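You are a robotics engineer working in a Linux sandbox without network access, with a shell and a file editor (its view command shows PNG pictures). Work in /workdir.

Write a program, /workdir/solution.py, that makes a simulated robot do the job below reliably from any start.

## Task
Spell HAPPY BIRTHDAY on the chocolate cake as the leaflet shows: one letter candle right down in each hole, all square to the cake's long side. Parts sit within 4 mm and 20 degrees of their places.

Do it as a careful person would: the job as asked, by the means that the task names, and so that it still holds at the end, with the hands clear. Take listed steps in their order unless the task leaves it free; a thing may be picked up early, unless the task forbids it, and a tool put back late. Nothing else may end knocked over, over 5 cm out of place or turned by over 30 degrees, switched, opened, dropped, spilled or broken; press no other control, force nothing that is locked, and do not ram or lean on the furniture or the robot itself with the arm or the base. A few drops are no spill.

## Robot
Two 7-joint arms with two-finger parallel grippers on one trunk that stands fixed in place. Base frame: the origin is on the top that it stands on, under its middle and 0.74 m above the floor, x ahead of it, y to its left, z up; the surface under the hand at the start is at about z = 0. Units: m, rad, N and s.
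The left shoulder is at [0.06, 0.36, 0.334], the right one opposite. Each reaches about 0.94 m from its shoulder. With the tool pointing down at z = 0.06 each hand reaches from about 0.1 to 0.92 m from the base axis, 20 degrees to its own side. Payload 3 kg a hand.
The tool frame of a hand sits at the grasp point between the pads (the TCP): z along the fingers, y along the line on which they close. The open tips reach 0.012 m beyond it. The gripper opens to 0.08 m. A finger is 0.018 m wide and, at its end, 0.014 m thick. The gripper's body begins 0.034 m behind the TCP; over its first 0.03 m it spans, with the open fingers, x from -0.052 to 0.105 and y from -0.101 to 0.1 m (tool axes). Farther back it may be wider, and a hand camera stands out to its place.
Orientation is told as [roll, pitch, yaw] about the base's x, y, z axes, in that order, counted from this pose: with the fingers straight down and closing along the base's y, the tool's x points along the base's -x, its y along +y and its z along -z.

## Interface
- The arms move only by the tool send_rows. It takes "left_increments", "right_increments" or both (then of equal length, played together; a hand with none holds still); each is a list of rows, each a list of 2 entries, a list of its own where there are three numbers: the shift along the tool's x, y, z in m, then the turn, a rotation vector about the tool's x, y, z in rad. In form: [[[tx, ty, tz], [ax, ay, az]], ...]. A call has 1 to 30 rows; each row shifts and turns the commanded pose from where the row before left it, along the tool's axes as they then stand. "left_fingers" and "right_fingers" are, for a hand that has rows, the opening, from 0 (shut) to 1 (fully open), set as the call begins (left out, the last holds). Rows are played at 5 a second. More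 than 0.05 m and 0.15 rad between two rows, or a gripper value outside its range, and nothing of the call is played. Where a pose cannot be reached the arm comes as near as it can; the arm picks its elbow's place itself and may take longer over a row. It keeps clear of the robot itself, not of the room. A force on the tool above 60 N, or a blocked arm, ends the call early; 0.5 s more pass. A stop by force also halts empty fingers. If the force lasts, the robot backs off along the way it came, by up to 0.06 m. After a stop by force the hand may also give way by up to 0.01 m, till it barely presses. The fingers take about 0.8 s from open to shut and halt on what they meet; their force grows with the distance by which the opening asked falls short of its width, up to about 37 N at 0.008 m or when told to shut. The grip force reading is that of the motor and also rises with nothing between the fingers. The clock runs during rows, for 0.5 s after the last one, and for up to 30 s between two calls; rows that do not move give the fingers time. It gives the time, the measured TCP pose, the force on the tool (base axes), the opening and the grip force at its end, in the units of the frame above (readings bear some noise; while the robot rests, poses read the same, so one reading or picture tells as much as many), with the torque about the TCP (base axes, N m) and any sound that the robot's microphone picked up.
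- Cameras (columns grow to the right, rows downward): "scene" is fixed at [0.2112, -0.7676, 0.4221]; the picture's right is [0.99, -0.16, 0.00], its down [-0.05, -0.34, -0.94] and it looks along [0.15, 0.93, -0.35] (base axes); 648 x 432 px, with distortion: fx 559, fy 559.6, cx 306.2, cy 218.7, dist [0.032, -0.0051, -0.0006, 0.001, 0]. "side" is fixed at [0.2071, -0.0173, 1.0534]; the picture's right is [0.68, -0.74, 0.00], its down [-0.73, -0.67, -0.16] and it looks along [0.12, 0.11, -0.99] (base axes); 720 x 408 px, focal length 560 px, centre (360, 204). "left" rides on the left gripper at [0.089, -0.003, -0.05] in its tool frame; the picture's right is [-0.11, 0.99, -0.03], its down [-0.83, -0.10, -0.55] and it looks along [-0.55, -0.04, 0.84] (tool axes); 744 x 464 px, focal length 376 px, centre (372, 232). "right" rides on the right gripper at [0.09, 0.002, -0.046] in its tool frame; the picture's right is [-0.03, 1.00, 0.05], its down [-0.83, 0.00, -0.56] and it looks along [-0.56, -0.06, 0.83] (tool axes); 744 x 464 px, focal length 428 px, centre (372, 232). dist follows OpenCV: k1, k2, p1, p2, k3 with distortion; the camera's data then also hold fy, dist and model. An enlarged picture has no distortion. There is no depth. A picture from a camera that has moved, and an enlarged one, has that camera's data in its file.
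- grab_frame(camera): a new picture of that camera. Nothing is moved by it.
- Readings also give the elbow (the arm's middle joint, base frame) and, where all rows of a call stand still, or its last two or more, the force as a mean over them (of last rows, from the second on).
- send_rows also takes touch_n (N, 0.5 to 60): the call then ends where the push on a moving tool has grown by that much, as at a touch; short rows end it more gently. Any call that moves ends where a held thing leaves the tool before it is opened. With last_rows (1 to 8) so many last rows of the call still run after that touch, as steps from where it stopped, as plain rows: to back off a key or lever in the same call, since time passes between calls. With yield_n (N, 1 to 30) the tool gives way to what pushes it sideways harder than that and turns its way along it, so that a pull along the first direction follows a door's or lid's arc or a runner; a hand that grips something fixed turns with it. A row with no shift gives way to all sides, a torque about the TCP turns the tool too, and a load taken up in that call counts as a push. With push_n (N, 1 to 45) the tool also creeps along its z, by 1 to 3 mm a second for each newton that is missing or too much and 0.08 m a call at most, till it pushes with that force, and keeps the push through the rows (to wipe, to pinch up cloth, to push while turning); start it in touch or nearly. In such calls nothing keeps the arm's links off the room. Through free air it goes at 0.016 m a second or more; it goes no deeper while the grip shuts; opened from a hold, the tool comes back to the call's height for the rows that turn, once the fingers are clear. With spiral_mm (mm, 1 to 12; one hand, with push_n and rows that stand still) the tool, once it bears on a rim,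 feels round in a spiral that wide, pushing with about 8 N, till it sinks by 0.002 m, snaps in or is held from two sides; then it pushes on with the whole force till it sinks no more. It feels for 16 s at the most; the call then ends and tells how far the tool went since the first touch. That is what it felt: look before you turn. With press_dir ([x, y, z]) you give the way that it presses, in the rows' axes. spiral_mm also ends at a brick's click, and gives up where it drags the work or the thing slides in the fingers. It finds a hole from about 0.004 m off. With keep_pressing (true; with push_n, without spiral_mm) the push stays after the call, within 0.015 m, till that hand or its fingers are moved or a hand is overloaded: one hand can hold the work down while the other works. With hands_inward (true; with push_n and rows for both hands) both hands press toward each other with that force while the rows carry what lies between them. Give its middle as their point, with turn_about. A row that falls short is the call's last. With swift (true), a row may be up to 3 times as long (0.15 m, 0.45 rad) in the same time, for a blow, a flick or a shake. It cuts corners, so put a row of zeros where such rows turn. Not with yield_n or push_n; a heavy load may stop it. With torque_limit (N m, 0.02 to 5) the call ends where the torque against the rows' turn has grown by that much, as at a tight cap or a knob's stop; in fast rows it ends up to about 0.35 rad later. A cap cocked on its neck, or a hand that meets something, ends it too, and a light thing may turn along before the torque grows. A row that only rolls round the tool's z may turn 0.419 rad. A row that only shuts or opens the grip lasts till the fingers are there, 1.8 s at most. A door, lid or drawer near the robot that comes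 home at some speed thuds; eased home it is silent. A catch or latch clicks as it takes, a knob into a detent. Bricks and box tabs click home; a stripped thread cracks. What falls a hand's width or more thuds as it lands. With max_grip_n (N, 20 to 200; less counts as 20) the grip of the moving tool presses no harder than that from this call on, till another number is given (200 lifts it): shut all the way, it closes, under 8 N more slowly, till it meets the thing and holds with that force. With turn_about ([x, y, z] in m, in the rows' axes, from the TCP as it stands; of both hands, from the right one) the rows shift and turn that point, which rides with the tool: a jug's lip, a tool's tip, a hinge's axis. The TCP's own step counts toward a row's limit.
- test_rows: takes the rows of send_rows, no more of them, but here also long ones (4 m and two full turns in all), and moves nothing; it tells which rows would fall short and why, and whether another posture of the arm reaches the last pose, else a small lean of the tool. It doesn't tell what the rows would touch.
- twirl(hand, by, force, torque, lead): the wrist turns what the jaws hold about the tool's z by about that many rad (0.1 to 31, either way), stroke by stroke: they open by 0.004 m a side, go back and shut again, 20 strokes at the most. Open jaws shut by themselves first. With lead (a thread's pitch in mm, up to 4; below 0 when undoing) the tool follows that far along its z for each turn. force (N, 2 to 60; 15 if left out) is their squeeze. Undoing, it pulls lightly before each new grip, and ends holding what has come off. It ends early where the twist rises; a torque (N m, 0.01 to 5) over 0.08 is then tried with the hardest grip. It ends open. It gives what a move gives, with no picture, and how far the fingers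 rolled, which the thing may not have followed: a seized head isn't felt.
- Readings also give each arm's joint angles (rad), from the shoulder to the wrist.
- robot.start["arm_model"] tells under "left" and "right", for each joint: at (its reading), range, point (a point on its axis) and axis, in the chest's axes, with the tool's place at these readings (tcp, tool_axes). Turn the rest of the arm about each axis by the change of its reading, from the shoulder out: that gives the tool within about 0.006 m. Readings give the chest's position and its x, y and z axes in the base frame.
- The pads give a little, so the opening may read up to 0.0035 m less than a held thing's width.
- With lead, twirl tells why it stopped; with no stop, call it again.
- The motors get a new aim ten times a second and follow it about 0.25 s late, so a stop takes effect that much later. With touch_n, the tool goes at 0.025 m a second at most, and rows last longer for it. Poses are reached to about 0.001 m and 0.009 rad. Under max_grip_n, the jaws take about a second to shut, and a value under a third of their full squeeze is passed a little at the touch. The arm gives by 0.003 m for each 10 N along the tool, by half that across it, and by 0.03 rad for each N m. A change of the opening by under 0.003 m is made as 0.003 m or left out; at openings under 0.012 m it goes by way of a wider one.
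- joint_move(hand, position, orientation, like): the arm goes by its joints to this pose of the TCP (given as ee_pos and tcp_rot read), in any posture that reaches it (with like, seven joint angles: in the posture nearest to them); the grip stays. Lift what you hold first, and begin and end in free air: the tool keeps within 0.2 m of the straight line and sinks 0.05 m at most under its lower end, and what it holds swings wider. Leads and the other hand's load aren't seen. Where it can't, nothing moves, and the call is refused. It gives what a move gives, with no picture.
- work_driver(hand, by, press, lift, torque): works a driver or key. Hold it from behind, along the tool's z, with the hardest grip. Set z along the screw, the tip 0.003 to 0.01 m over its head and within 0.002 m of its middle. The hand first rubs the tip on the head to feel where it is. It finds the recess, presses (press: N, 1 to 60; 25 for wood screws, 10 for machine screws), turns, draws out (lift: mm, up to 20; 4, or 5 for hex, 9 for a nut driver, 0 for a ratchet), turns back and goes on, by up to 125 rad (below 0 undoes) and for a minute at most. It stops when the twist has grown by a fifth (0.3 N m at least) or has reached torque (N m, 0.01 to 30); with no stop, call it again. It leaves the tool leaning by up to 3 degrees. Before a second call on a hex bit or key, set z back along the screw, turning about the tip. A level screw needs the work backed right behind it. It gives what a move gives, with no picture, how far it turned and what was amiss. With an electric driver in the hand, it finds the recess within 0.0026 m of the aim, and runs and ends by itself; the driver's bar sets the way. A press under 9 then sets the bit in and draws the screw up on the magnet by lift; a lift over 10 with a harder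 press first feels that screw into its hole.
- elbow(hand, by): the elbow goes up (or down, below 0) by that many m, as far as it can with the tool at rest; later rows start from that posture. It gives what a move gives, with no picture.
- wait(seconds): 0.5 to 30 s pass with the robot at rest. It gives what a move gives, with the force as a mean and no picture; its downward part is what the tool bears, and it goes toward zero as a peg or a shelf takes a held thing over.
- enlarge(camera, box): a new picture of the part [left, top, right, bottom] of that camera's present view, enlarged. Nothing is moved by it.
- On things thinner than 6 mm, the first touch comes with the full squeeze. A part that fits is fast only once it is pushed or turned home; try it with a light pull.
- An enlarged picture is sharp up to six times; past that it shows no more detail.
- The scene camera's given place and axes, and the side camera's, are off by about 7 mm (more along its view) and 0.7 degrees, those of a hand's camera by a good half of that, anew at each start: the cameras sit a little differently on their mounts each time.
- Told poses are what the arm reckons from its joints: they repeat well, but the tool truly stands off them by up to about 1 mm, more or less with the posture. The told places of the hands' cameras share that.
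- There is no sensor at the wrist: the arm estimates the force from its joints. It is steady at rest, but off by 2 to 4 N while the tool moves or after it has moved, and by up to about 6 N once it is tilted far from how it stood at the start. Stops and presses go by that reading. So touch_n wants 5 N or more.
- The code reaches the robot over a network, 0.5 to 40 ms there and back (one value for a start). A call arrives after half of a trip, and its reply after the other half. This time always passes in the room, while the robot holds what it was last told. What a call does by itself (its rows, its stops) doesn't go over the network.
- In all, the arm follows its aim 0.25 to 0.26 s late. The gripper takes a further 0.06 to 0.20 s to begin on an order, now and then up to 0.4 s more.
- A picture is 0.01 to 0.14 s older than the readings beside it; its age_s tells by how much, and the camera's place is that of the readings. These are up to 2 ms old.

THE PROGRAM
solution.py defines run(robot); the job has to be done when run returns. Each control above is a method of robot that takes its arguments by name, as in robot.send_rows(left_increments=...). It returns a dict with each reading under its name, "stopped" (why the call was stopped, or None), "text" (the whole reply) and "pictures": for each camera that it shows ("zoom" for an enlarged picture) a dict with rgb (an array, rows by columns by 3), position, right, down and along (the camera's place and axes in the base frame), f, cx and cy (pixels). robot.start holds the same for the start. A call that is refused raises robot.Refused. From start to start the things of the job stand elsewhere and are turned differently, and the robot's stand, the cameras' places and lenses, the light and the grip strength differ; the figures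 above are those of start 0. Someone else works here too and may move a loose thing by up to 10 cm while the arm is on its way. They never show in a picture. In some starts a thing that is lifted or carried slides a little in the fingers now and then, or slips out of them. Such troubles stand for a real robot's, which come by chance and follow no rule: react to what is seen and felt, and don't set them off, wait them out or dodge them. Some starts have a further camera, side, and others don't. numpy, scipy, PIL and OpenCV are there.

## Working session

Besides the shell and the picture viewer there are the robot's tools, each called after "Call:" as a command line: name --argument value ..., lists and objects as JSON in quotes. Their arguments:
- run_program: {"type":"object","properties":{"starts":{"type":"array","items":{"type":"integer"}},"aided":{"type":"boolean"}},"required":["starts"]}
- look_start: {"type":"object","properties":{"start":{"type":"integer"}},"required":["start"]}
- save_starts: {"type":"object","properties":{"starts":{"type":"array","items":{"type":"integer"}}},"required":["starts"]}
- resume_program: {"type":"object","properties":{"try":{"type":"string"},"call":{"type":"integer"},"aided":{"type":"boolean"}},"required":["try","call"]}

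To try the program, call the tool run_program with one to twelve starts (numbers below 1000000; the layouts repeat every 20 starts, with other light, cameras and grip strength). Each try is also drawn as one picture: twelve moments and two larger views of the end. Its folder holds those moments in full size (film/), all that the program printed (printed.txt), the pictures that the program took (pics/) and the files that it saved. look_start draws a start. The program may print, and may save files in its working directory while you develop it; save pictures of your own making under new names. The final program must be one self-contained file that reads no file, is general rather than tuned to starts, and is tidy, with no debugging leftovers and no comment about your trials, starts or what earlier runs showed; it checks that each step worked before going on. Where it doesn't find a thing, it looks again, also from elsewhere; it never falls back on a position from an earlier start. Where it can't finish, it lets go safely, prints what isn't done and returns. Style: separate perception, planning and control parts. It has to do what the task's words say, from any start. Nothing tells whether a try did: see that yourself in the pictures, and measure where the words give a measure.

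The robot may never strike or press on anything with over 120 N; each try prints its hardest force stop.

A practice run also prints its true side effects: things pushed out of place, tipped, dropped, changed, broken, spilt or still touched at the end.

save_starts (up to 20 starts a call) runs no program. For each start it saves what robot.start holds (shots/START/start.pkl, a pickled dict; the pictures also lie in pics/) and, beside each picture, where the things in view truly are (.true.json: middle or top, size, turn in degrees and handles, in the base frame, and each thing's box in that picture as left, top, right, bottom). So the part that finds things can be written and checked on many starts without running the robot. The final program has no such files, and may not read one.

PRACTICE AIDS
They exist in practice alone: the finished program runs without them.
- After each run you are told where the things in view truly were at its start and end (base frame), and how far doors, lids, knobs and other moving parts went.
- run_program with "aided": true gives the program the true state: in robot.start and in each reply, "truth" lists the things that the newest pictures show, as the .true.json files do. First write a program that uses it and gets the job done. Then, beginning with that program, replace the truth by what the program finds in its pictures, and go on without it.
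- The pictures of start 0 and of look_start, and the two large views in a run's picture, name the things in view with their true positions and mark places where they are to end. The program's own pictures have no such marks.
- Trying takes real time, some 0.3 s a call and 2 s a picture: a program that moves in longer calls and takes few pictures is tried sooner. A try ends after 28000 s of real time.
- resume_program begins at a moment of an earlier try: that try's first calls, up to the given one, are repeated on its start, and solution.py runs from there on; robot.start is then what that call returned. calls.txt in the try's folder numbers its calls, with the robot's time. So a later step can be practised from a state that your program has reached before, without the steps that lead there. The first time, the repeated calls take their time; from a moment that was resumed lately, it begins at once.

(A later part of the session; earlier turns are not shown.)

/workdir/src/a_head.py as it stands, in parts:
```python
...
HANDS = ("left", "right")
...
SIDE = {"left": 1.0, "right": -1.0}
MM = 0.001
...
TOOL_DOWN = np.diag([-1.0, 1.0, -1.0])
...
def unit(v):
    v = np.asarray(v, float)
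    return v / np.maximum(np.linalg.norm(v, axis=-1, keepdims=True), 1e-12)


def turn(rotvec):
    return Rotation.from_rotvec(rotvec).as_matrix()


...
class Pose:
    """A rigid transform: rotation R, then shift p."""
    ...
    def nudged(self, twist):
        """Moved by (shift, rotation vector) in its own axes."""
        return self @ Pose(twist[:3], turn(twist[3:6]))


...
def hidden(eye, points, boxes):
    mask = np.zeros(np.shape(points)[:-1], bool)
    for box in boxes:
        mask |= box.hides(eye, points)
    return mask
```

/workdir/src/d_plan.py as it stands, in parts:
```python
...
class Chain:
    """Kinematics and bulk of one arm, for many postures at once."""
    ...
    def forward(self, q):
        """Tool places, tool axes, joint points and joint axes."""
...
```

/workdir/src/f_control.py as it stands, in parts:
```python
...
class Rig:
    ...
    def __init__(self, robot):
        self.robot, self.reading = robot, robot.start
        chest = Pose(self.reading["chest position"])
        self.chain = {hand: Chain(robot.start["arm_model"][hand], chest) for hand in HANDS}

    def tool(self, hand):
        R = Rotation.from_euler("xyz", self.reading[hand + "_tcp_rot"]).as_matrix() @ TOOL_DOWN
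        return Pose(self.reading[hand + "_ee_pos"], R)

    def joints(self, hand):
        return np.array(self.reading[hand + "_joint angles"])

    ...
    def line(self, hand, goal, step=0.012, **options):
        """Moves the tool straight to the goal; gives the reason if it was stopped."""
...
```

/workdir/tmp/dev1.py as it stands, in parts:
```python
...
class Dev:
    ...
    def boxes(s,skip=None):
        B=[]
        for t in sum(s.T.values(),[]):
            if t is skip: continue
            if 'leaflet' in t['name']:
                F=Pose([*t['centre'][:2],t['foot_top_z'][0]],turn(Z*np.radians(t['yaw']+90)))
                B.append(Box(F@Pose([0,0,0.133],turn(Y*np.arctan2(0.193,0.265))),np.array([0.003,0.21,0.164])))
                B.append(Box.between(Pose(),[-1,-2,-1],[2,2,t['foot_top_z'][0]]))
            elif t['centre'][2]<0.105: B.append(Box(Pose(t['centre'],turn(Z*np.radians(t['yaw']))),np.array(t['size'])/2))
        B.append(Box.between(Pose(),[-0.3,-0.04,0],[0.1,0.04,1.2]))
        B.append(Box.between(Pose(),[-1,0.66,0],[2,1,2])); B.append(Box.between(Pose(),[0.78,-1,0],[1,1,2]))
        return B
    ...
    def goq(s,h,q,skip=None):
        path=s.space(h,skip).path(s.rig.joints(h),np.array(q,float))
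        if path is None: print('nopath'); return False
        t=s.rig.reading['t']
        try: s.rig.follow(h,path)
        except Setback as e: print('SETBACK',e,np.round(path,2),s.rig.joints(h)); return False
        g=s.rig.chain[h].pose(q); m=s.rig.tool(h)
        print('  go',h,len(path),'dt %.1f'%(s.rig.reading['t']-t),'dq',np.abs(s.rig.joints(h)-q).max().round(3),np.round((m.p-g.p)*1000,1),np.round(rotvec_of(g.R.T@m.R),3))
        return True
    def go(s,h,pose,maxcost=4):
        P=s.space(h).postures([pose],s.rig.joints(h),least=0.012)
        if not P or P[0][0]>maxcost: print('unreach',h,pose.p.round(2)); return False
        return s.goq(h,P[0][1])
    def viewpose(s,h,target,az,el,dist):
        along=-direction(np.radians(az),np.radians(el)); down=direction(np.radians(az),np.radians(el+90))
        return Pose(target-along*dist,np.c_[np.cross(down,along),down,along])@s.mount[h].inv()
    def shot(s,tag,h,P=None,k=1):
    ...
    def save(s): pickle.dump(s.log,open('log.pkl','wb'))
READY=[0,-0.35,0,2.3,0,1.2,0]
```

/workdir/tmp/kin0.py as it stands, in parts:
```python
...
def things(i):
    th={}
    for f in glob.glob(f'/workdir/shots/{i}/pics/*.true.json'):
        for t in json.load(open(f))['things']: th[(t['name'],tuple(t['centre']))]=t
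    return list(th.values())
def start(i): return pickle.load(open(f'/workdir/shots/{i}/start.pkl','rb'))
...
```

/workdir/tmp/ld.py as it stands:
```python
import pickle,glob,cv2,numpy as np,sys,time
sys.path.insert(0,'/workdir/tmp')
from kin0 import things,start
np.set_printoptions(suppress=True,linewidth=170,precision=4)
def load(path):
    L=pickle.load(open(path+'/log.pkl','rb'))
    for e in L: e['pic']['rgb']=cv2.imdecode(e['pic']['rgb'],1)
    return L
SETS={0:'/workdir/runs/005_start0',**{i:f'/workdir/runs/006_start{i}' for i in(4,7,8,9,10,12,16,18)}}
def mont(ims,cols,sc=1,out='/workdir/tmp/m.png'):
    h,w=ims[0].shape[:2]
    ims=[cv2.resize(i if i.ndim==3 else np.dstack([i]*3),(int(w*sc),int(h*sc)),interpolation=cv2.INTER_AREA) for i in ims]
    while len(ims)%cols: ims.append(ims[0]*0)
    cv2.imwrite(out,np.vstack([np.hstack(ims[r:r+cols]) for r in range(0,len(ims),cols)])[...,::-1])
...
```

View /workdir/tmp/m.png

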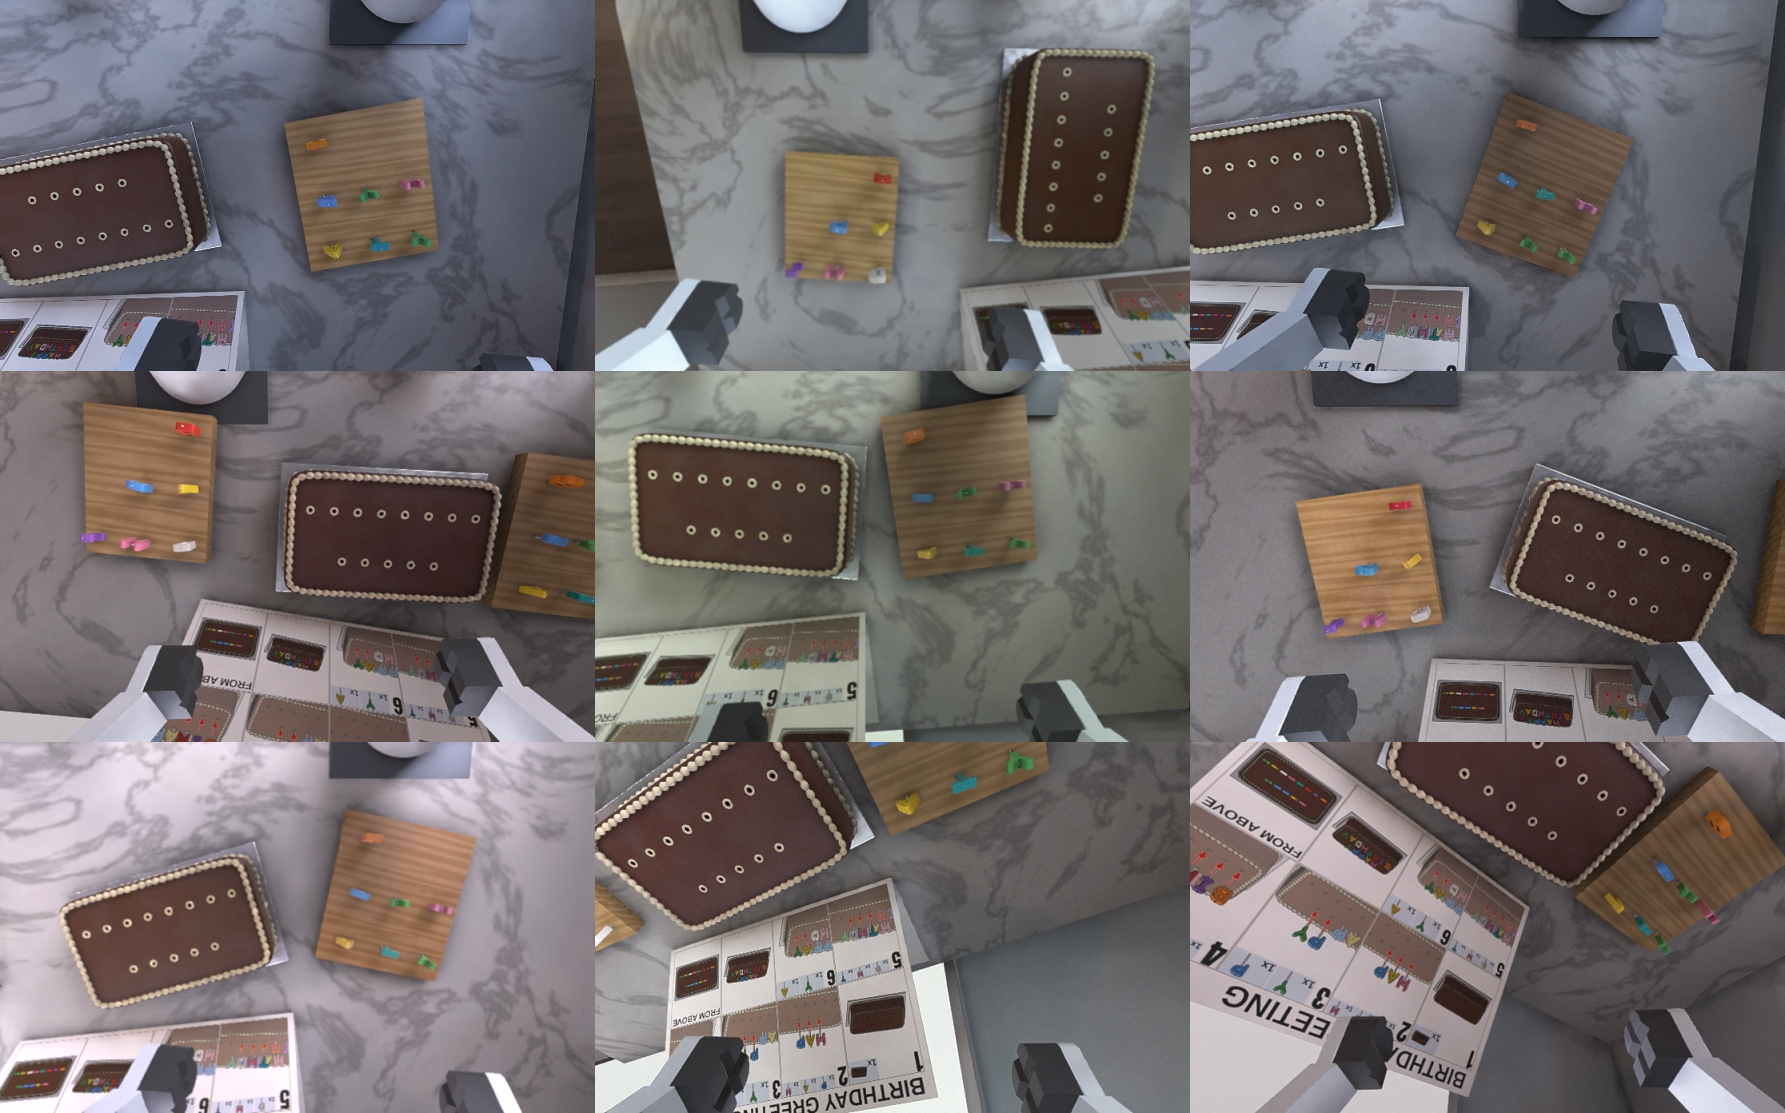

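```bash
cd /workdir && cat > src/c1_pic.py <<'E'
# ======================================================================================
# Perception: pictures
# ======================================================================================

@dataclass
class Picture:
    rgb: np.ndarray
    camera: Pose
    f: float
    centre: np.ndarray
    hand: str = ""
    tool: Pose = None
    blinds: list = field(default_factory=list)      # boxes around the parts of the robot in view

    def project(self, points):
        local = self.camera.local(points)
        return self.centre + self.f * local[..., :2] / np.maximum(local[..., 2:], 1e-4)

    def rays(self, pixels):
        flat = (np.asarray(pixels, float) - self.centre) / self.f
        return unit(np.concatenate([flat, np.ones_like(flat[..., :1])], -1) @ self.camera.R.T)

    def on_level(self, pixels, height):
        rays = self.rays(pixels)
        return self.camera.p + rays * (height - self.camera.p[2]) / np.minimum(rays[..., 2:], -1e-3)

    def pixel_size(self, point):
        return max(self.camera.local(point)[2], 0.01) / self.f

    def shows(self, points, border=2):
        pixels = self.project(points)
        inside = ((pixels > border) & (pixels < np.array(self.rgb.shape[1::-1]) - 1 - border)).all(axis=-1)
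        return inside & ~hidden(self.camera.p, points, self.blinds)

    def sample(self, image, points):
        """The image's values where a two-dimensional array of points appears."""
        return resample(image, self.project(points))


def resample(image, pixels):
    pixels = np.clip(pixels, -1e4, 1e4).astype(np.float32)
    return cv2.remap(image, pixels[..., 0], pixels[..., 1], cv2.INTER_LINEAR, borderMode=cv2.BORDER_REPLICATE)


def told_camera(shot):
    axes = np.c_[shot["right"], shot["down"], shot["along"]]
    return Pose(shot["position"], Rotation.from_matrix(axes).as_matrix())


def level_grid(centre, reach, step):
    """Points on a level square around the centre; columns run along x, rows along y."""
    ticks = np.arange(-round(reach / step), round(reach / step) + 1) * step
    return np.stack([*np.meshgrid(ticks, ticks), np.zeros((len(ticks), len(ticks)))], -1) + centre


def blurred(image, sigma):
    image = image.astype(np.float32)
    return cv2.GaussianBlur(image, (0, 0), sigma) if sigma > 0.3 else image


def peaks(score, least, spacing):
    """Local maxima as (row, column), the highest first."""
    top = cv2.dilate(score, np.ones((spacing, spacing), np.uint8))
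    found = np.argwhere((score >= top) & (score > least))
    return found[np.argsort(-score[tuple(found.T)])]


E
cat > src/c2_cake.py <<'E'
def find_rings(picture, centre, reach, scale, least=0.8):
    """Pixels of the middles of the empty, unhidden hole rings that lie level with the centre."""
    step = 0.4 * MM
    grid = level_grid(centre, reach, step)
    size = picture.pixel_size(centre)
    top = picture.sample(blurred(picture.rgb[..., 1], 0.5 * step / size), grid)
    radius = np.linalg.norm(level_grid(np.zeros(3), 7.6 * MM, step), axis=-1) / scale
    ring = np.clip((RING_OUTER - radius) / step + 0.5, 0, 1) - 1.25 * np.clip((RING_INNER - radius) / step + 0.5, 0, 1)
    score = cv2.matchTemplate(blurred(top, 1), blurred(ring, np.hypot(1, 0.7 * size / step)), cv2.TM_CCOEFF_NORMED)
    found = []
    for row, column in peaks(score[1:-1, 1:-1], least, 15) + 1:
        near = score[row - 1:row + 2, column - 1:column + 2]
        offset = [0.5 * (a - c) / min(a - 2 * b + c, -1e-6) for a, b, c in (near[1], near[:, 1])]
        point = grid[row + len(ring) // 2, column + len(ring) // 2] + step * np.clip([*offset, 0], -1, 1)
        if picture.shows(point + 6 * MM * np.array([X, Y, -X, -Y])).all():
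            found.append(picture.project(point))
    return np.reshape(found, (-1, 2))
E
cat >> tmp/ld.py <<'E'
def src(*fs):
    for f in fs: exec(compile(open(glob.glob(f'/workdir/src/{f}*.py')[0]).read(),f,'exec'),globals())
def toolof(e,h=None):
    r=e['reading'];h=h or e['hand']
    return Pose(r[h+'_ee_pos'],Rotation.from_euler('xyz',r[h+'_tcp_rot']).as_matrix()@TOOL_DOWN)
def picof(e,fix=None):
    p=e['pic']; c=told_camera(p)
    return Picture(p['rgb'],c@fix if fix else c,p['f'],np.array([p['cx'],p['cy']])-0.5,e['hand'],toolof(e))
E
cat > tmp/cal1.py <<'E'
exec(open('/workdir/tmp/ld.py').read()); src('a_','c1','c2','d_')
RING_OUTER,RING_INNER=5.2*MM,2.6*MM
def holes(pitch,gap): return np.array([[(k-2)*pitch,gap/2,0] for k in range(5)]+[[(k-3.5)*pitch,-gap/2,0] for k in range(8)])
out={}
for i in SETS:
    L=load(SETS[i]); t=[t for t in things(i) if 'cake' in t['name']][0]; s=t['size'][0]/0.3
    C=Pose([*t['centre'][:2],t['foot_top_z'][1]],turn(Z*np.radians(t['yaw'])))
    for h in HANDS:
        obs=[]
        for e in L:
            if e['hand']!=h or e['tag']!='cake': continue
            p=picof(e); px=find_rings(p,C.p,0.13,s); P=p.on_level(px,C.p[2])
            d=np.linalg.norm(P[:,None]-C(holes(.0295*s,.0625*s)),axis=2); ok=d.min(1)<0.013
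            obs.append((p,px[ok],d.argmin(1)[ok],e))
        def res(x,obs=obs):
            H=C.nudged(x[6:12])(holes(x[12],x[13]))
            return np.concatenate([((replace(p,camera=p.camera.nudged(x[:6])).project(H[k])-px)*p.pixel_size(C.p)/MM).ravel() for p,px,k,e in obs])
        r=least_squares(res,np.r_[np.zeros(12),.0295*s,.0625*s]); x=r.x
        per=[res(x,[o]).reshape(-1,2) for o in obs]
        print(i,h[0],sum(len(o[2]) for o in obs),'fix',(x[:3]*1000).round(1),np.degrees(x[3:6]).round(2),'cake',(x[6:9]*1000).round(1),np.degrees(x[9:12]).round(2),(x[12:]/s*1000).round(2),'off',np.round([np.linalg.norm(q.mean(0)) for q in per],2).max(),'in',np.round(np.mean([q.std(0).mean() for q in per]),3))
        out[i,h]=(x,(C.nudged(x[6:12]).p,C.nudged(x[6:12]).R),s)
pickle.dump(out,open('/workdir/tmp/cal1.pkl','wb'))
E
python3 tmp/cal1.py
```

```text
0 l 103 fix [ 2.1  3.4 -0.2] [ 0.29 -0.45 -0.23] cake [-0.3  0.5 -5.2] [-0.02  0.11 -0.52] [30.34 64.76] off 0.57 in 0.087
0 r 102 fix [ 1.1 -2.7 -1. ] [-0.1  -0.64  0.55] cake [-0.2  0.1 -7.3] [ 0.02  0.07 -1.07] [30.74 65.68] off 0.55 in 0.089
4 l 103 fix [-6.8 -1.8  5.1] [ 0.04  0.4  -0.51] cake [ 0.7  1.1 -6.4] [ 0.1  -0.06  0.47] [30.24 64.55] off 0.25 in 0.067
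4 r 103 fix [-3.8 -1.9  1.4] [-0.23 -0.31  0.38] cake [ 0.4  1.  -5.8] [ 0.11  0.01 -0.23] [30.32 64.74] off 0.1 in 0.073
7 l 104 fix [-0.5  0.2  1.3] [-0.06 -0.2   0.86] cake [-0.1  0.4 -8.2] [ 0.15  0.   -0.55] [30.76 65.59] off 0.33 in 0.097
7 r 104 fix [-4.7  2.4  1.9] [-0.26 -0.04 -0.22] cake [-0.2  0.4 -9.3] [0.16 0.16 0.02] [31.27 66.65] off 0.36 in 0.111
8 l 103 fix [-2.7  2.7 -1.6] [0.24 0.25 0.06] cake [-0.3  0.2 -6.7] [-0.06  0.04  0.38] [30.2  64.44] off 0.17 in 0.051
8 r 104 fix [-0.9 -1.6 -3.9] [ 0.04 -0.22  0.56] cake [-0.1  0.5 -6.9] [-0.05  0.12 -0.32] [30.56 65.23] off 0.2 in 0.07
9 l 101 fix [-0.6  5.8 -5.5] [ 0.19 -0.16  0.32] cake [-0.1 -0.  -7.3] [-0.01 -0.01 -0.27] [30.66 65.43] off 0.33 in 0.065
9 r 103 fix [ 2.  -1.9 -3.2] [-0.1  -0.05  0.32] cake [ 0.1  0.1 -7.4] [ 0.02  0.01 -0.42] [30.49 65.08] off 0.13 in 0.066
10 l 103 fix [ 1.7 -1.3 -0.1] [ 0.42 -0.26  0.55] cake [ 0.1 -0.9 -8.1] [-0.12  0.04 -0.79] [30.77 65.61] off 0.36 in 0.061
10 r 104 fix [-2.3 -0.1  6.4] [ 0.2  -0.09  0.4 ] cake [-0.1 -0.3 -7.6] [-0.02  0.06 -0.6 ] [30.66 65.36] off 0.21 in 0.067
12 l 89 fix [-1.2  1.1 -4.9] [0.1  0.03 0.75] cake [-0.1  0.2 -7.8] [-0.05  0.09 -0.39] [30.57 65.31] off 0.28 in 0.064
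12 r 87 fix [-6.2  4.3 -2.4] [-0.05 -0.2   0.22] cake [-0.9  0.4 -6.8] [-0.11  0.2  -0.23] [30.42 64.9 ] off 0.2 in 0.072
16 l 102 fix [ 0.8 -1.7  1. ] [ 0.21 -0.38  0.6 ] cake [-0.1 -0.3 -5.4] [-0.14 -0.1  -1.17] [30.84 65.89] off 0.53 in 0.085
16 r 102 fix [1.7 2.4 2.6] [-0.17 -0.74  0.68] cake [ 0.1 -0.9 -6.8] [-0.21 -0.14 -1.15] [30.14 64.36] off 0.4 in 0.076
18 l 103 fix [-2.9  1.6 -4.6] [-0.39  0.11 -0.  ] cake [-0.2  0.6 -5.8] [ 0.16  0.02 -0.41] [30.22 64.52] off 0.2 in 0.07
18 r 104 fix [ 4.6 -2.3 -2.7] [-0.13 -0.26 -0.13] cake [-0.2  0.7 -5.5] [ 0.12  0.1  -0.21] [30.75 65.62] off 0.22 in 0.077
```

```bash
cd /workdir && cat > tmp/cal2.py <<'E'
exec(open('/workdir/tmp/ld.py').read()); src('a_','c1','c2','d_')
RING_OUTER,RING_INNER=5.2*MM,2.6*MM
def holes(pitch,gap): return np.array([[(k-2)*pitch,gap/2,0] for k in range(5)]+[[(k-3.5)*pitch,-gap/2,0] for k in range(8)])
out={}
for i in SETS:
    L=load(SETS[i]); t=[t for t in things(i) if 'cake' in t['name']][0]; s=t['size'][0]/0.3
    st=start(i); ch={h:Chain(st['arm_model'][h],Pose(st['chest position'])) for h in HANDS}
    C=Pose([*t['centre'][:2],t['foot_top_z'][1]-0.006],turn(Z*np.radians(t['yaw'])))
    obs=[]
    for e in L:
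        p=picof(e); px=find_rings(p,C.p,0.13,s,0.85)
        if len(px)<4: continue
        P=p.on_level(px,C.p[2])
        d=np.linalg.norm(P[:,None]-C(holes(.030*s,.064*s)),axis=2); ok=d.min(1)<0.014
        x,R,pts,ax=[a[0] for a in ch[e['hand']].forward(e['reading'][e['hand']+'_joint angles'])]
        J=np.c_[np.cross(ax,p.camera.p-pts)@p.camera.R,ax@p.camera.R]
        obs.append((p,px[ok],d.argmin(1)[ok],HANDS.index(e['hand']),J))
    for mode in(0,1):
        def one(x,o):
            p,px,k,h,J=o; a=x[8+13*h:21+13*h]
            return (replace(p,camera=p.camera.nudged(a[:6]+mode*a[6:]@J)).project(C.nudged(x[:6]*[1,1,1,0,0,1])(holes(x[6],x[7]))[k])-px)*p.pixel_size(C.p)/MM
        res=lambda x: np.concatenate([one(x,o).ravel()/0.1 for o in obs]+[x[14:21]/0.002,x[27:]/0.002])
        x=least_squares(res,np.r_[np.zeros(6),.03*s,.064*s,np.zeros(26)]).x
        per=[one(x,o) for o in obs]
        print(i,mode,'cake',(x[:3]*1000).round(1),np.degrees(x[5]).round(2),(x[6:8]/s*1000).round(2),'off',np.round([np.linalg.norm(q.mean(0)) for q in per],2).max(),'in',np.round(np.mean([q.std(0).mean() for q in per]),3),'fix',(x[8:11]*1000).round(1),(x[21:24]*1000).round(1), (x[14:21]*1000).round(1) if mode else '')
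    out[i]=(x,(C.nudged(x[:6]*[1,1,1,0,0,1]).p,C.nudged(x[:6]*[1,1,1,0,0,1]).R),s)
pickle.dump(out,open('/workdir/tmp/cal2.pkl','wb'))
E
python3 tmp/cal2.py
```

```text
0 0 cake [-0.3  0.3 -0. ] -0.52 [30.42 64.94] off 0.8 in 0.098 fix [ 1.7  3.  -0.2] [ 0.  -2.6  0.6] 
0 1 cake [-0.1 -0.3 -0.3] -0.5 [30.41 64.92] off 0.61 in 0.108 fix [ 1.5  2.8 -0.1] [-0.7 -2.5  0.8] [-0.3  0.7  2.1  0.4  1.2 -0.1 -1.9]
4 0 cake [ 0.6  1.1 -0.1] -0.13 [30.43 64.97] off 0.51 in 0.099 fix [-5.8 -2.4  3.3] [-3.3 -2.8  0.7] 
4 1 cake [-0.8  1.   0.1] -0.41 [30.47 65.04] off 0.35 in 0.108 fix [-4.8 -2.4  3.5] [-3.2 -3.2  0.4] [ 0.4  0.1  1.  -1.4 -1.4 -1.8  1.9]
7 0 cake [-0.2  0.4 -1. ] 0.17 [30.51 65.05] off 0.94 in 0.13 fix [-1.9  1.5  2.1] [-4.2  3.   5.8] 
7 1 cake [ 0.5  2.  -1.5] 0.41 [30.59 65.24] off 0.53 in 0.134 fix [-1.3  1.6  1.8] [-5.3  3.2  6.1] [-5.8 -1.8  3.   1.9 -1.9  0.7 -0.7]
8 0 cake [-0.2  0.4 -0.5] 0.4 [30.4  64.85] off 0.36 in 0.083 fix [-3.   1.9 -3.1] [-2.3 -1.5 -2.9] 
8 1 cake [ 0.2  0.7 -0.6] 0.4 [30.44 64.94] off 0.22 in 0.078 fix [-2.7  2.  -3.2] [-2.8 -1.7 -3.1] [-1.4  0.1  1.1 -0.6 -0.3 -0.7  0.4]
9 0 cake [-0.  0. -1.] -0.15 [30.39 64.86] off 0.38 in 0.076 fix [-1.4  5.6 -3.5] [ 1.5 -1.3 -2.7] 
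9 1 cake [-0.2  0.1 -1.2] -0.1 [30.42 64.93] off 0.31 in 0.078 fix [-0.9  5.9 -3.8] [ 1.3 -1.6 -2.7] [-2.4  0.2  2.   0.7 -0.2 -0.8  1.4]
10 0 cake [-0.  -0.5 -0.3] -0.32 [30.45 64.88] off 0.7 in 0.084 fix [ 0.2 -0.7  1. ] [-2.7  0.2  6.9] 
10 1 cake [1.1 0.2 0.4] -0.29 [30.37 64.75] off 0.36 in 0.086 fix [ 0.2 -0.6  0.8] [-2.5  0.5  6.8] [ 1.5  2.4  0.3 -0.8  0.9  1.  -2. ]
12 0 cake [-0.5  0.3 -0.9] 0.17 [30.41 64.92] off 0.76 in 0.099 fix [-2.2  0.4 -4.2] [-6.3  5.3 -2.5] 
12 1 cake [-0.3  0.1 -1.2] 0.22 [30.44 64.95] off 0.23 in 0.077 fix [-2.   0.7 -4. ] [-6.9  4.8 -2.5] [-0.7 -2.1  0.1  0.9 -0.6  0.4 -0.3]
16 0 cake [ 0.  -0.6  0.5] -0.26 [30.37 64.85] off 0.99 in 0.101 fix [-0.9 -2.4  4.9] [ 0.2  2.3 -0.2] 
16 1 cake [ 0.7 -1.2 -0.4] -0.33 [30.43 64.95] off 0.76 in 0.108 fix [-0.5 -1.9  4.7] [-0.4  2.5 -0.2] [-0.   0.7  1.9  2.1 -0.7 -2.8  1.2]
18 0 cake [-0.2  0.6  0.6] -0.41 [30.32 64.76] off 0.47 in 0.093 fix [-2.6  2.2 -5.7] [ 4.9 -2.2  0.5] 
18 1 cake [ 1.1  0.2 -0.1] -0.6 [30.33 64.78] off 0.29 in 0.09 fix [-2.3  2.5 -5.4] [ 4.8 -1.8  0.3] [ 2.1  1.2  0.1 -0.5 -0.  -2.6  0.9]
```

```bash
cd /workdir && sed -i 's/for mode in(0,1)/for mode in(0,)/' tmp/cal2.py && python3 tmp/cal2.py >/dev/null; sed -i "s/^        print('  go',h/        if 0: print('  go',h/" tmp/dev1.py && cat > tmp/job2.py <<'E'
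def run(robot):
    d=Dev(robot); rig=d.rig
    for h in HANDS:
        t=rig.tool(h); rig.line(h,Pose([t.p[0]-0.03,t.p[1],max(t.p[2],0.33)],t.R),step=0.03)
    for h in HANDS: d.goq(h,READY)
    for h in HANDS:
        S=SIDE[h]
        C=np.array([0.36,0.35,0.045]) if h=='left' else np.array([0.34,-0.23,0.045])
        cs=[t for t in sum(d.T.values(),[]) if 'letter' in t['name'] and t['centre'][1]*S>0]
        for az,el,dist in [(22,32,0.25),(-65,50,0.25)]:
            if d.go(h,d.viewpose(h,C,S*az,el,dist),5):
                for t in cs: d.shot((t['name'][7],t['centre'],t['yaw']),h,np.array(t['centre'])+[0,0,0.01],4)
        d.goq(h,READY)
    d.save()
E
cat src/a_head.py src/d_plan.py src/f_control.py tmp/dev1.py tmp/job2.py > solution.py
```

```text
(no output)
```

Call:
run_program --starts '[0]' --aided true

```text
start 0: the program ran to its end; ended at 38 s after 44 calls; force stops 0; side effects: none; picture: runs/007_start0/film.png
truly, at the start (base frame, m): chocolate sheet cake middle [0.383, 0.068, 0.037], turned -81.0 degrees; letter h candle middle [0.397, -0.239, 0.038], turned -90.0 degrees; letter a candle middle [0.412, 0.288, 0.038], turned -88.0 degrees; letter p candle middle [0.323, -0.245, 0.038], turned -94.0 degrees; letter p candle middle [0.337, 0.288, 0.038], turned -89.0 degrees; letter y candle middle [0.412, 0.407, 0.038], turned -102.0 degrees; letter b candle middle [0.26, 0.288, 0.038], turned -85.0 degrees; letter i candle middle [0.405, -0.297, 0.038], turned -70.0 degrees; letter r candle middle [0.24, -0.193, 0.038], turned -87.0 degrees; letter t candle middle [0.413, 0.348, 0.038], turned -95.0 degrees; letter h candle middle [0.336, 0.407, 0.038], turned -92.0 degrees; letter d candle middle [0.39, -0.176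, 0.038], turned -73.0 degrees; letter a candle middle [0.315, -0.185, 0.038], turned -64.0 degrees; letter y candle middle [0.337, 0.346, 0.038], turned -81.0 degrees; large candle stand middle [0.337, 0.348, 0.013], turned -90.0 degrees; birthday greeting leaflet middle [0.609, 0.072, 0.133], turned -84.0 degrees
truly, at the end (base frame, m): chocolate sheet cake middle [0.383, 0.068, 0.037], turned -81.0 degrees; letter h candle middle [0.397, -0.239, 0.038], turned -90.0 degrees; letter a candle middle [0.412, 0.288, 0.038], turned -88.0 degrees; letter p candle middle [0.323, -0.245, 0.038], turned -94.0 degrees; letter p candle middle [0.337, 0.288, 0.038], turned -89.0 degrees; letter y candle middle [0.412, 0.407, 0.038], turned -102.0 degrees; letter b candle middle [0.26, 0.288, 0.038], turned -85.0 degrees; letter i candle middle [0.405, -0.297, 0.038], turned -70.0 degrees; letter r candle middle [0.24, -0.193, 0.038], turned -87.0 degrees; letter t candle middle [0.413, 0.348, 0.038], turned -95.0 degrees; letter h candle middle [0.336, 0.407, 0.038], turned -92.0 degrees; letter d candle middle [0.39, -0.176, 0.038], turned -73.0 degrees; letter a candle middle [0.315, -0.185, 0.038], turned -64.0 degrees; letter y candle middle [0.337, 0.346, 0.038], turned -81.0 degrees; large candle stand middle [0.337, 0.348, 0.013], turned -90.0 degrees; small candle stand middle [0.322, -0.246, 0.013], turned -84.0 degrees
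```

```bash
cd /workdir && cat > tmp/rect.py <<'E'
exec(open('/workdir/tmp/ld.py').read()); src('a_','c1')
x=pickle.load(open('/workdir/tmp/cal2.pkl','rb'))[0][0]; FIX={'left':Pose().nudged(x[8:14]),'right':Pose().nudged(x[21:27])}
L=load(sorted(glob.glob('/workdir/runs/007*'))[-1]); seen=set(); ims=[]; s=1.0135
for e in L:
    n,c,yaw=e['tag']
    if n in seen: continue
    seen.add(n); p=picof(e,FIX[e['hand']])
    F=Pose([*c[:2],0.006],turn(Z*np.radians(yaw)))
    u,v=np.meshgrid(np.arange(-18,18,0.1),np.arange(68,16,-0.1))
    im=p.sample(p.rgb,F(np.stack([u,u*0+4.5,v],-1)*MM*s)).copy()
    for a in range(-15,16,5):
        for b in range(20,66,5): cv2.circle(im,(int((a+18)*10),int((68-b)*10)),1,(255,255,255) if a and b%10 else (0,0,0),-1)
    ims.append(im)
mont(ims,5); print(len(L))
E
python3 tmp/rect.py
```

```text
26
```

View /workdir/tmp/m.png

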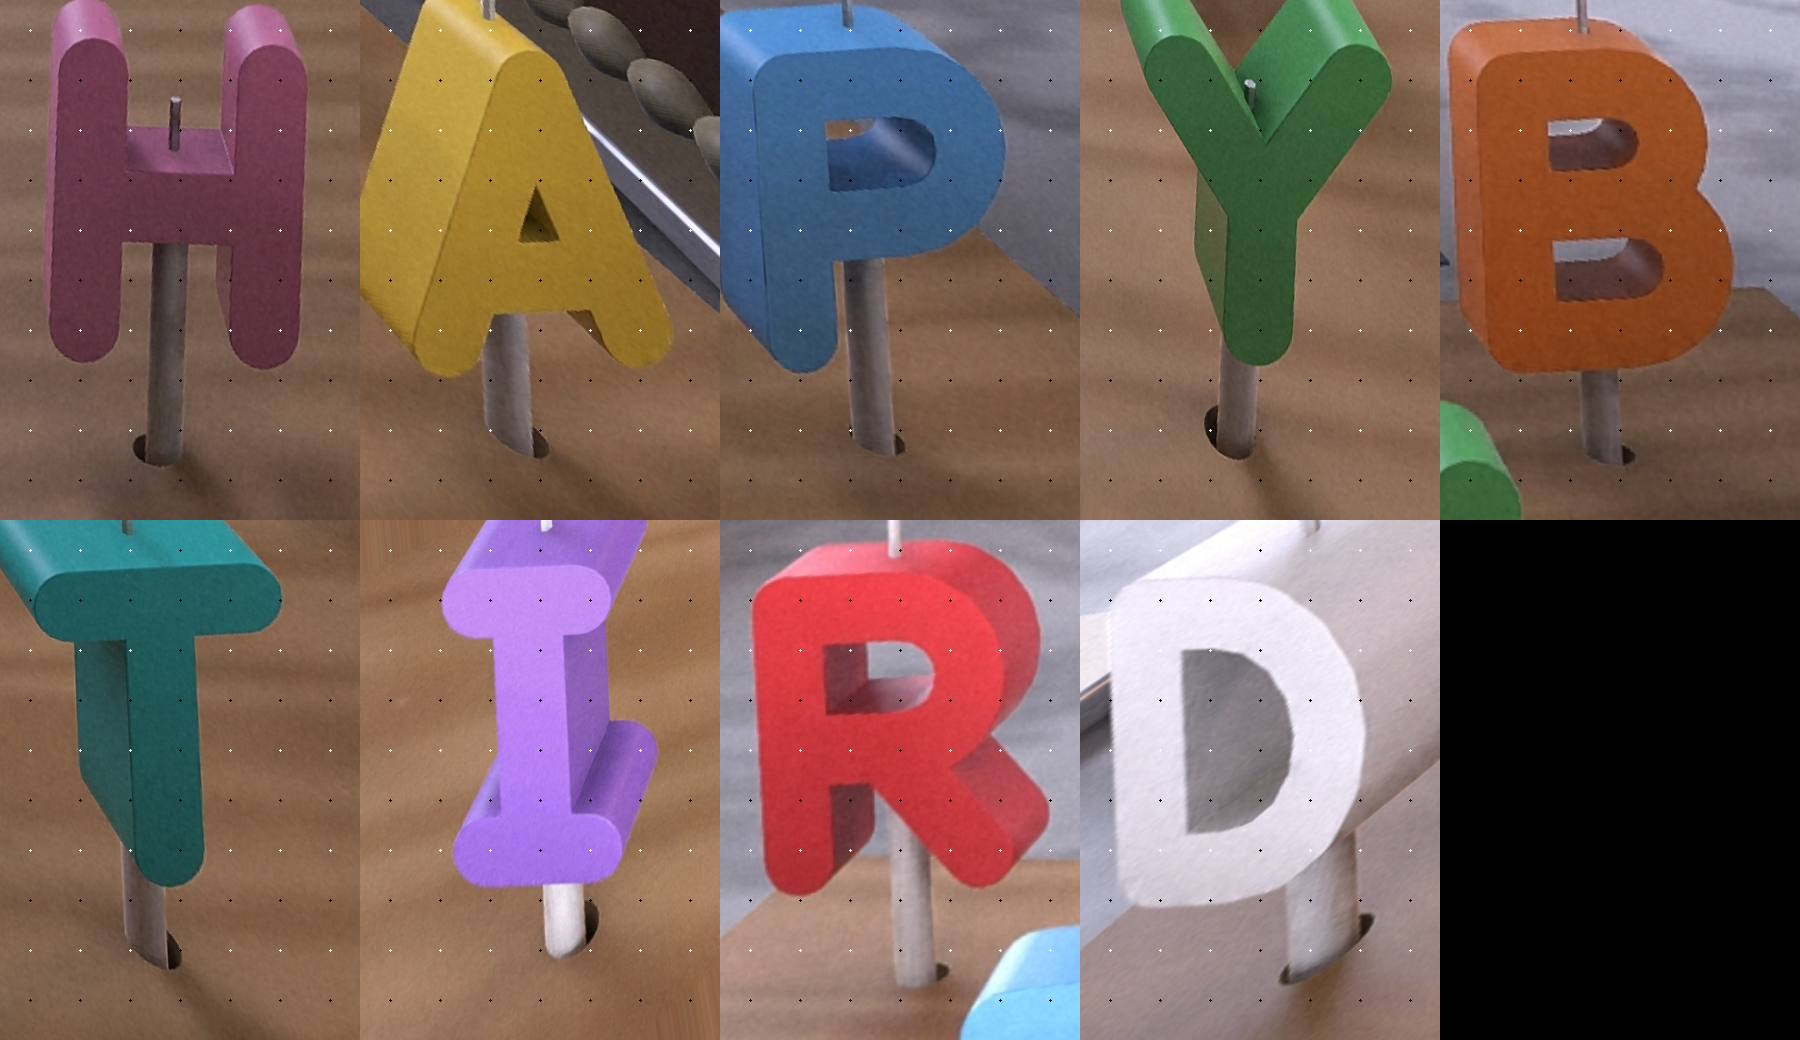

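```bash
cd /workdir && cat > src/b_models.py <<'E'
# ======================================================================================
# Models of the things. Sizes are nominal; one scale, measured on the cake, applies to all.
# ======================================================================================

GREETING = "HAPPYBIRTHDAY"                  # in the order of the leaflet's steps

# Cake frame: origin in the middle of its top, x to the reader's right, y away from the reader.
HOLES = np.array([(30 * (k - 2), 32, 0) for k in range(5)] + [(30 * (k - 3.5), -32, 0) for k in range(8)]) * MM
RING_INNER, RING_OUTER = 2.6 * MM, 5.3 * MM
CAKE_HEIGHT = 66.8 * MM
STAND_HEIGHT, STAND_DEPTH = 26 * MM, 19.5 * MM

# Candle frame: origin at the spike's tip, z up the spike, x to the reader's right.
SPIKE_LENGTH, SPIKE_RADIUS, POINT_LENGTH, POINT_RADIUS = 30 * MM, 1.7 * MM, 4 * MM, 0.3 * MM
LETTER_HEIGHT, LETTER_THICKNESS, STROKE_RADIUS = 32 * MM, 9 * MM, 3.5 * MM


def bowl(u, v, width, height):
    return [(u + width * np.sin(t), v + height * np.cos(t)) for t in np.linspace(0, np.pi, 8)]


STEM = [(-9, 0), (-9, 25)]
STROKES = {                                 # middle lines of the strokes, in mm
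    "H": [STEM, [(9, 0), (9, 25)], [(-9, 12), (9, 12)]],
    "A": [[(-9.5, 0), (0, 25), (9.5, 0)], [(-7, 6), (7, 6)]],
    "P": [STEM + bowl(2, 18, 7, 7) + [(-9, 11)]],
    "Y": [[(0, 0), (0, 12.5)], [(-9, 25), (0, 12.5), (9, 25)]],
    "B": [STEM + bowl(1, 19, 6, 6) + [(-9, 13)], [(-9, 13)] + bowl(2.5, 6.5, 6.5, 6.5) + [(-9, 0)]],
    "I": [[(0, 0), (0, 25)], [(-5, 0), (5, 0)], [(-5, 25), (5, 25)]],
    "R": [STEM + bowl(2, 18, 7, 7) + [(-9, 11)], [(0, 11), (9, 0)]],
    "T": [[(0, 0), (0, 25)], [(-9, 25), (9, 25)]],
    "D": [STEM + bowl(-2, 12.5, 11, 12.5) + [(-9, 0)]],
}
E
cat > tmp/col.py <<'E'
exec(open('/workdir/tmp/ld.py').read()); src('a_','b_','c1')
import matplotlib; matplotlib.use('Agg'); import matplotlib.pyplot as plt
cal=pickle.load(open('/workdir/tmp/cal2.pkl','rb'))
def feat(rgb):
    l=np.log(rgb.astype(np.float32)+8); return np.stack([l[...,0]-l[...,1],l[...,2]-l[...,1],l.max(-1)],-1)
col=dict(h='hotpink',a='gold',p='blue',y='green',b='darkorange',i='purple',r='red',t='teal',d='gray',w='tan',c='black')
fig,ax=plt.subplots(1,2,figsize=(16,8)); acc={}
for i in SETS:
    x=cal[i][0]; FIX={'left':Pose().nudged(x[8:14]),'right':Pose().nudged(x[21:27])}
    for e in load(SETS[i]):
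        if e['tag'] not in('survey','stand'): continue
        p=picof(e,FIX[e['hand']]); F=feat(blurred(p.rgb,0.7)); f=F.reshape(-1,3)[::7]
        g=np.zeros(3)
        for r in(0.3,0.15,0.1): g=np.median(f[np.linalg.norm(f[:,:2]-g[:2],axis=1)<r],0)
        if e['tag']=='survey': print(i,g.round(2),end=' ')
        for t in things(i):
            n=t['name']; c=np.array(t['centre'])
            if 'letter' in n:
                k=n[7]; P=c+[0,0,0.02 if k not in 'hy' else 0.014]
            elif 'stand' in n: k='w'; P=c+[-0.035,0,0.013]
            elif 'cake' in n: k='c'; P=c+[0,0,0.03]
            else: continue
            if not p.shows(P,15): continue
            v=np.median(p.sample(F,level_grid(P,0.002,0.001)).reshape(-1,3),0)-g; acc.setdefault(k,[]).append(v)
            ax[0].plot(v[0],v[1],'o' if e['tag']=='survey' else '+',color=col[k],ms=4); ax[1].plot(v[0]-v[1],v[2],'o',color=col[k],ms=3)
for a in ax:a.grid()
plt.tight_layout(); plt.savefig('/workdir/tmp/m.png',dpi=80)
print()
for k,v in acc.items(): print(k,np.median(v,0).round(2))
E
python3 tmp/col.py
```

```text
Traceback (most recent call last):
  File "/workdir/tmp/col.py", line 2, in <module>
    import matplotlib; matplotlib.use('Agg'); import matplotlib.pyplot as plt
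    ^^^^^^^^^^^^^^^^^
ModuleNotFoundError: No module named 'matplotlib'
```

View /workdir/tmp/m.png

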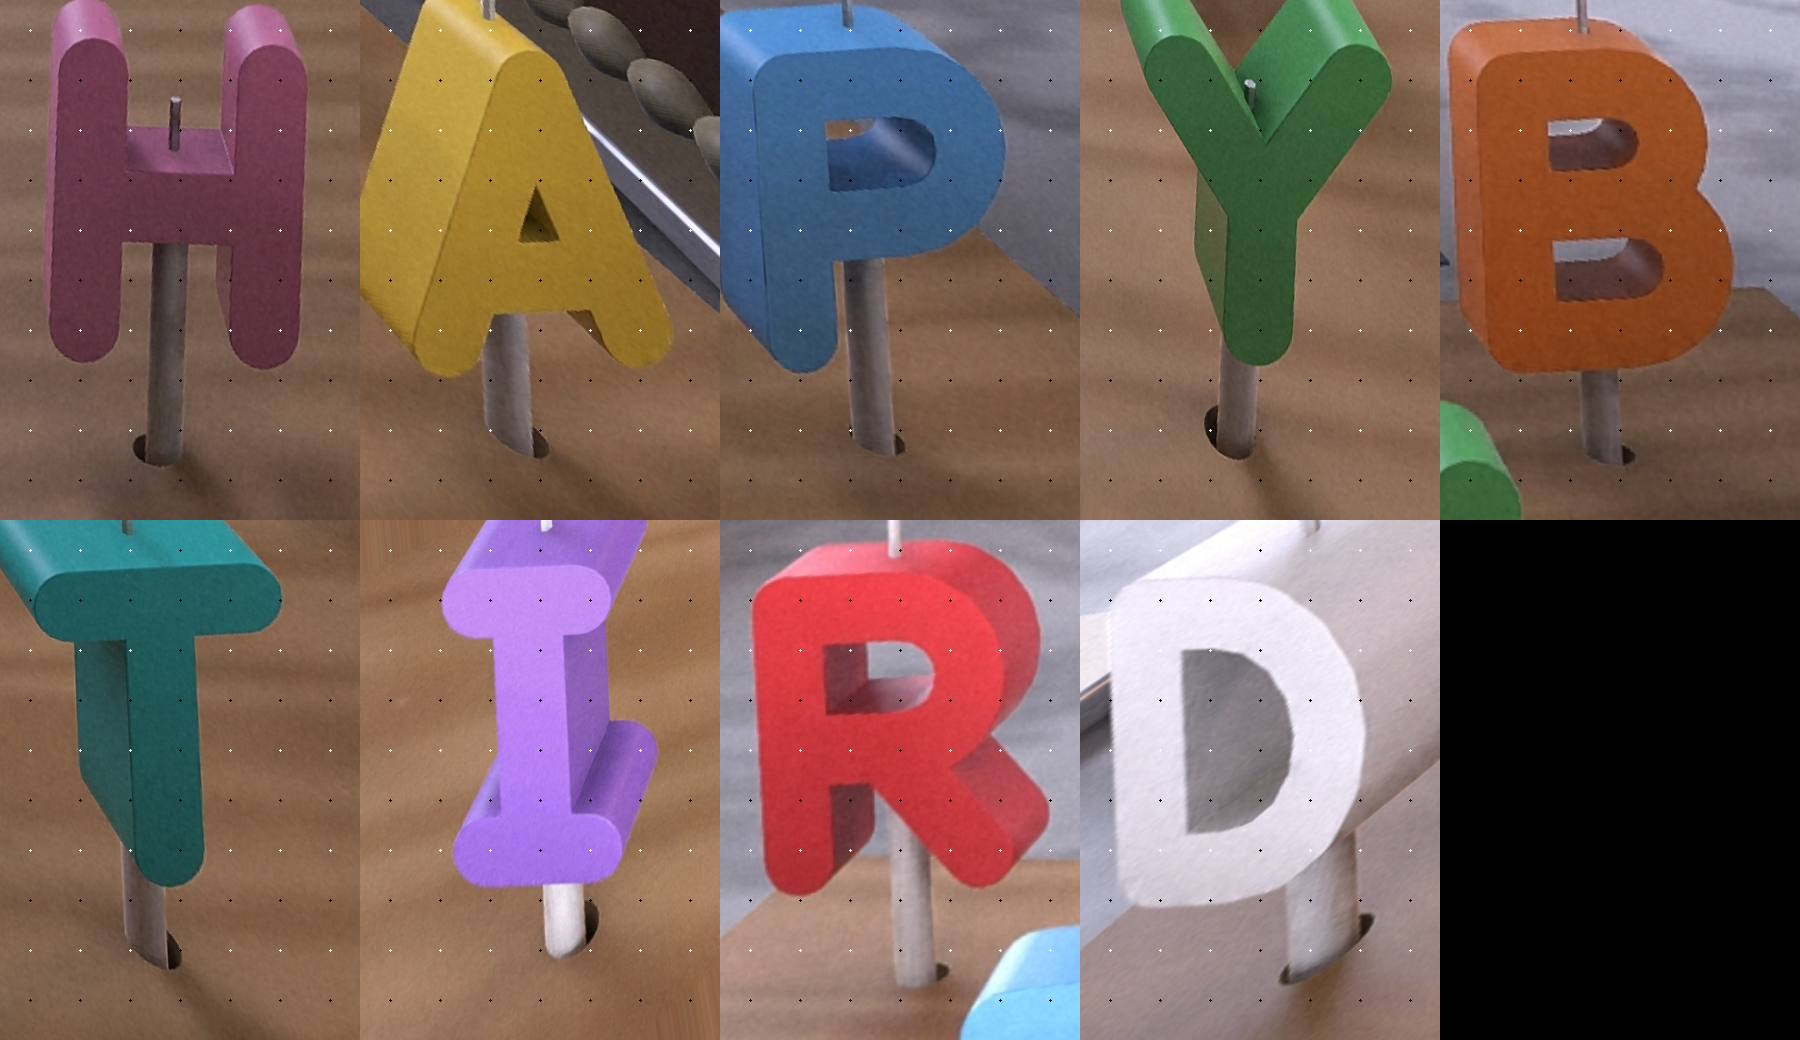

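```bash
cd /workdir && python3 - <<'E'
s=open('tmp/col.py').read()
s=s.replace("import matplotlib; matplotlib.use('Agg'); import matplotlib.pyplot as plt\n","")
s=s.replace("col=dict(h='hotpink',a='gold',p='blue',y='green',b='darkorange',i='purple',r='red',t='teal',d='gray',w='tan',c='black')","col=dict(h=(255,100,180),a=(220,200,0),p=(0,80,255),y=(0,170,0),b=(255,120,0),i=(130,0,200),r=(220,0,0),t=(0,160,160),d=(150,150,150),w=(170,130,90),c=(0,0,0))")
s=s.replace("fig,ax=plt.subplots(1,2,figsize=(16,8));","im=np.full((700,1400,3),255,np.uint8); im[::125]=220; im[:,::125]=220;")
a=s.index("            ax[0]"); b=s.index("print()\n")
s=s[:a]+"            cv2.circle(im,(int(375+250*v[0]),int(250-250*v[1])),3,col[k],-1 if e['tag']=='survey' else 1); cv2.circle(im,(int(1000+125*(v[0]-v[1])),int(250-250*v[2])),3,col[k],1)\nmont([im],1)\n"+s[b:]
open('tmp/col.py','w').write(s)
E
python3 tmp/col.py
```

```text
0 [-0.03  0.02  4.79] 0 [0.02 0.07 5.  ] 4 [-0.03  0.13  4.77] 4 [0.06 0.03 4.99] 7 [-0.04 -0.01  4.85] 7 [-0.02  0.01  4.94] 8 [-0.03  0.08  4.78] 8 [0.02 0.06 5.07] 9 [0.02 0.   4.55] 9 [0.06 0.03 4.87] 10 [0.03 0.05 4.54] 10 [0.09 0.11 4.93] 12 [-0.02 -0.07  4.81] 12 [-0.    0.04  4.94] 16 [-0.    0.06  4.56] 16 [0.02 0.03 4.83] 18 [0.05 0.05 5.14] 18 [-0.03 -0.01  5.05] 
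c [ 0.32 -0.08 -0.55]
a [ 0.15 -0.79  0.3 ]
p [-0.42  0.24  0.34]
y [-0.49 -0.49 -0.06]
b [ 0.47 -0.54  0.22]
t [-0.81 -0.04  0.05]
h [0.45 0.18 0.12]
d [ 0.01 -0.02  0.26]
w [ 0.21 -0.3   0.18]
i [0.27 0.52 0.19]
r [0.89 0.02 0.13]
```

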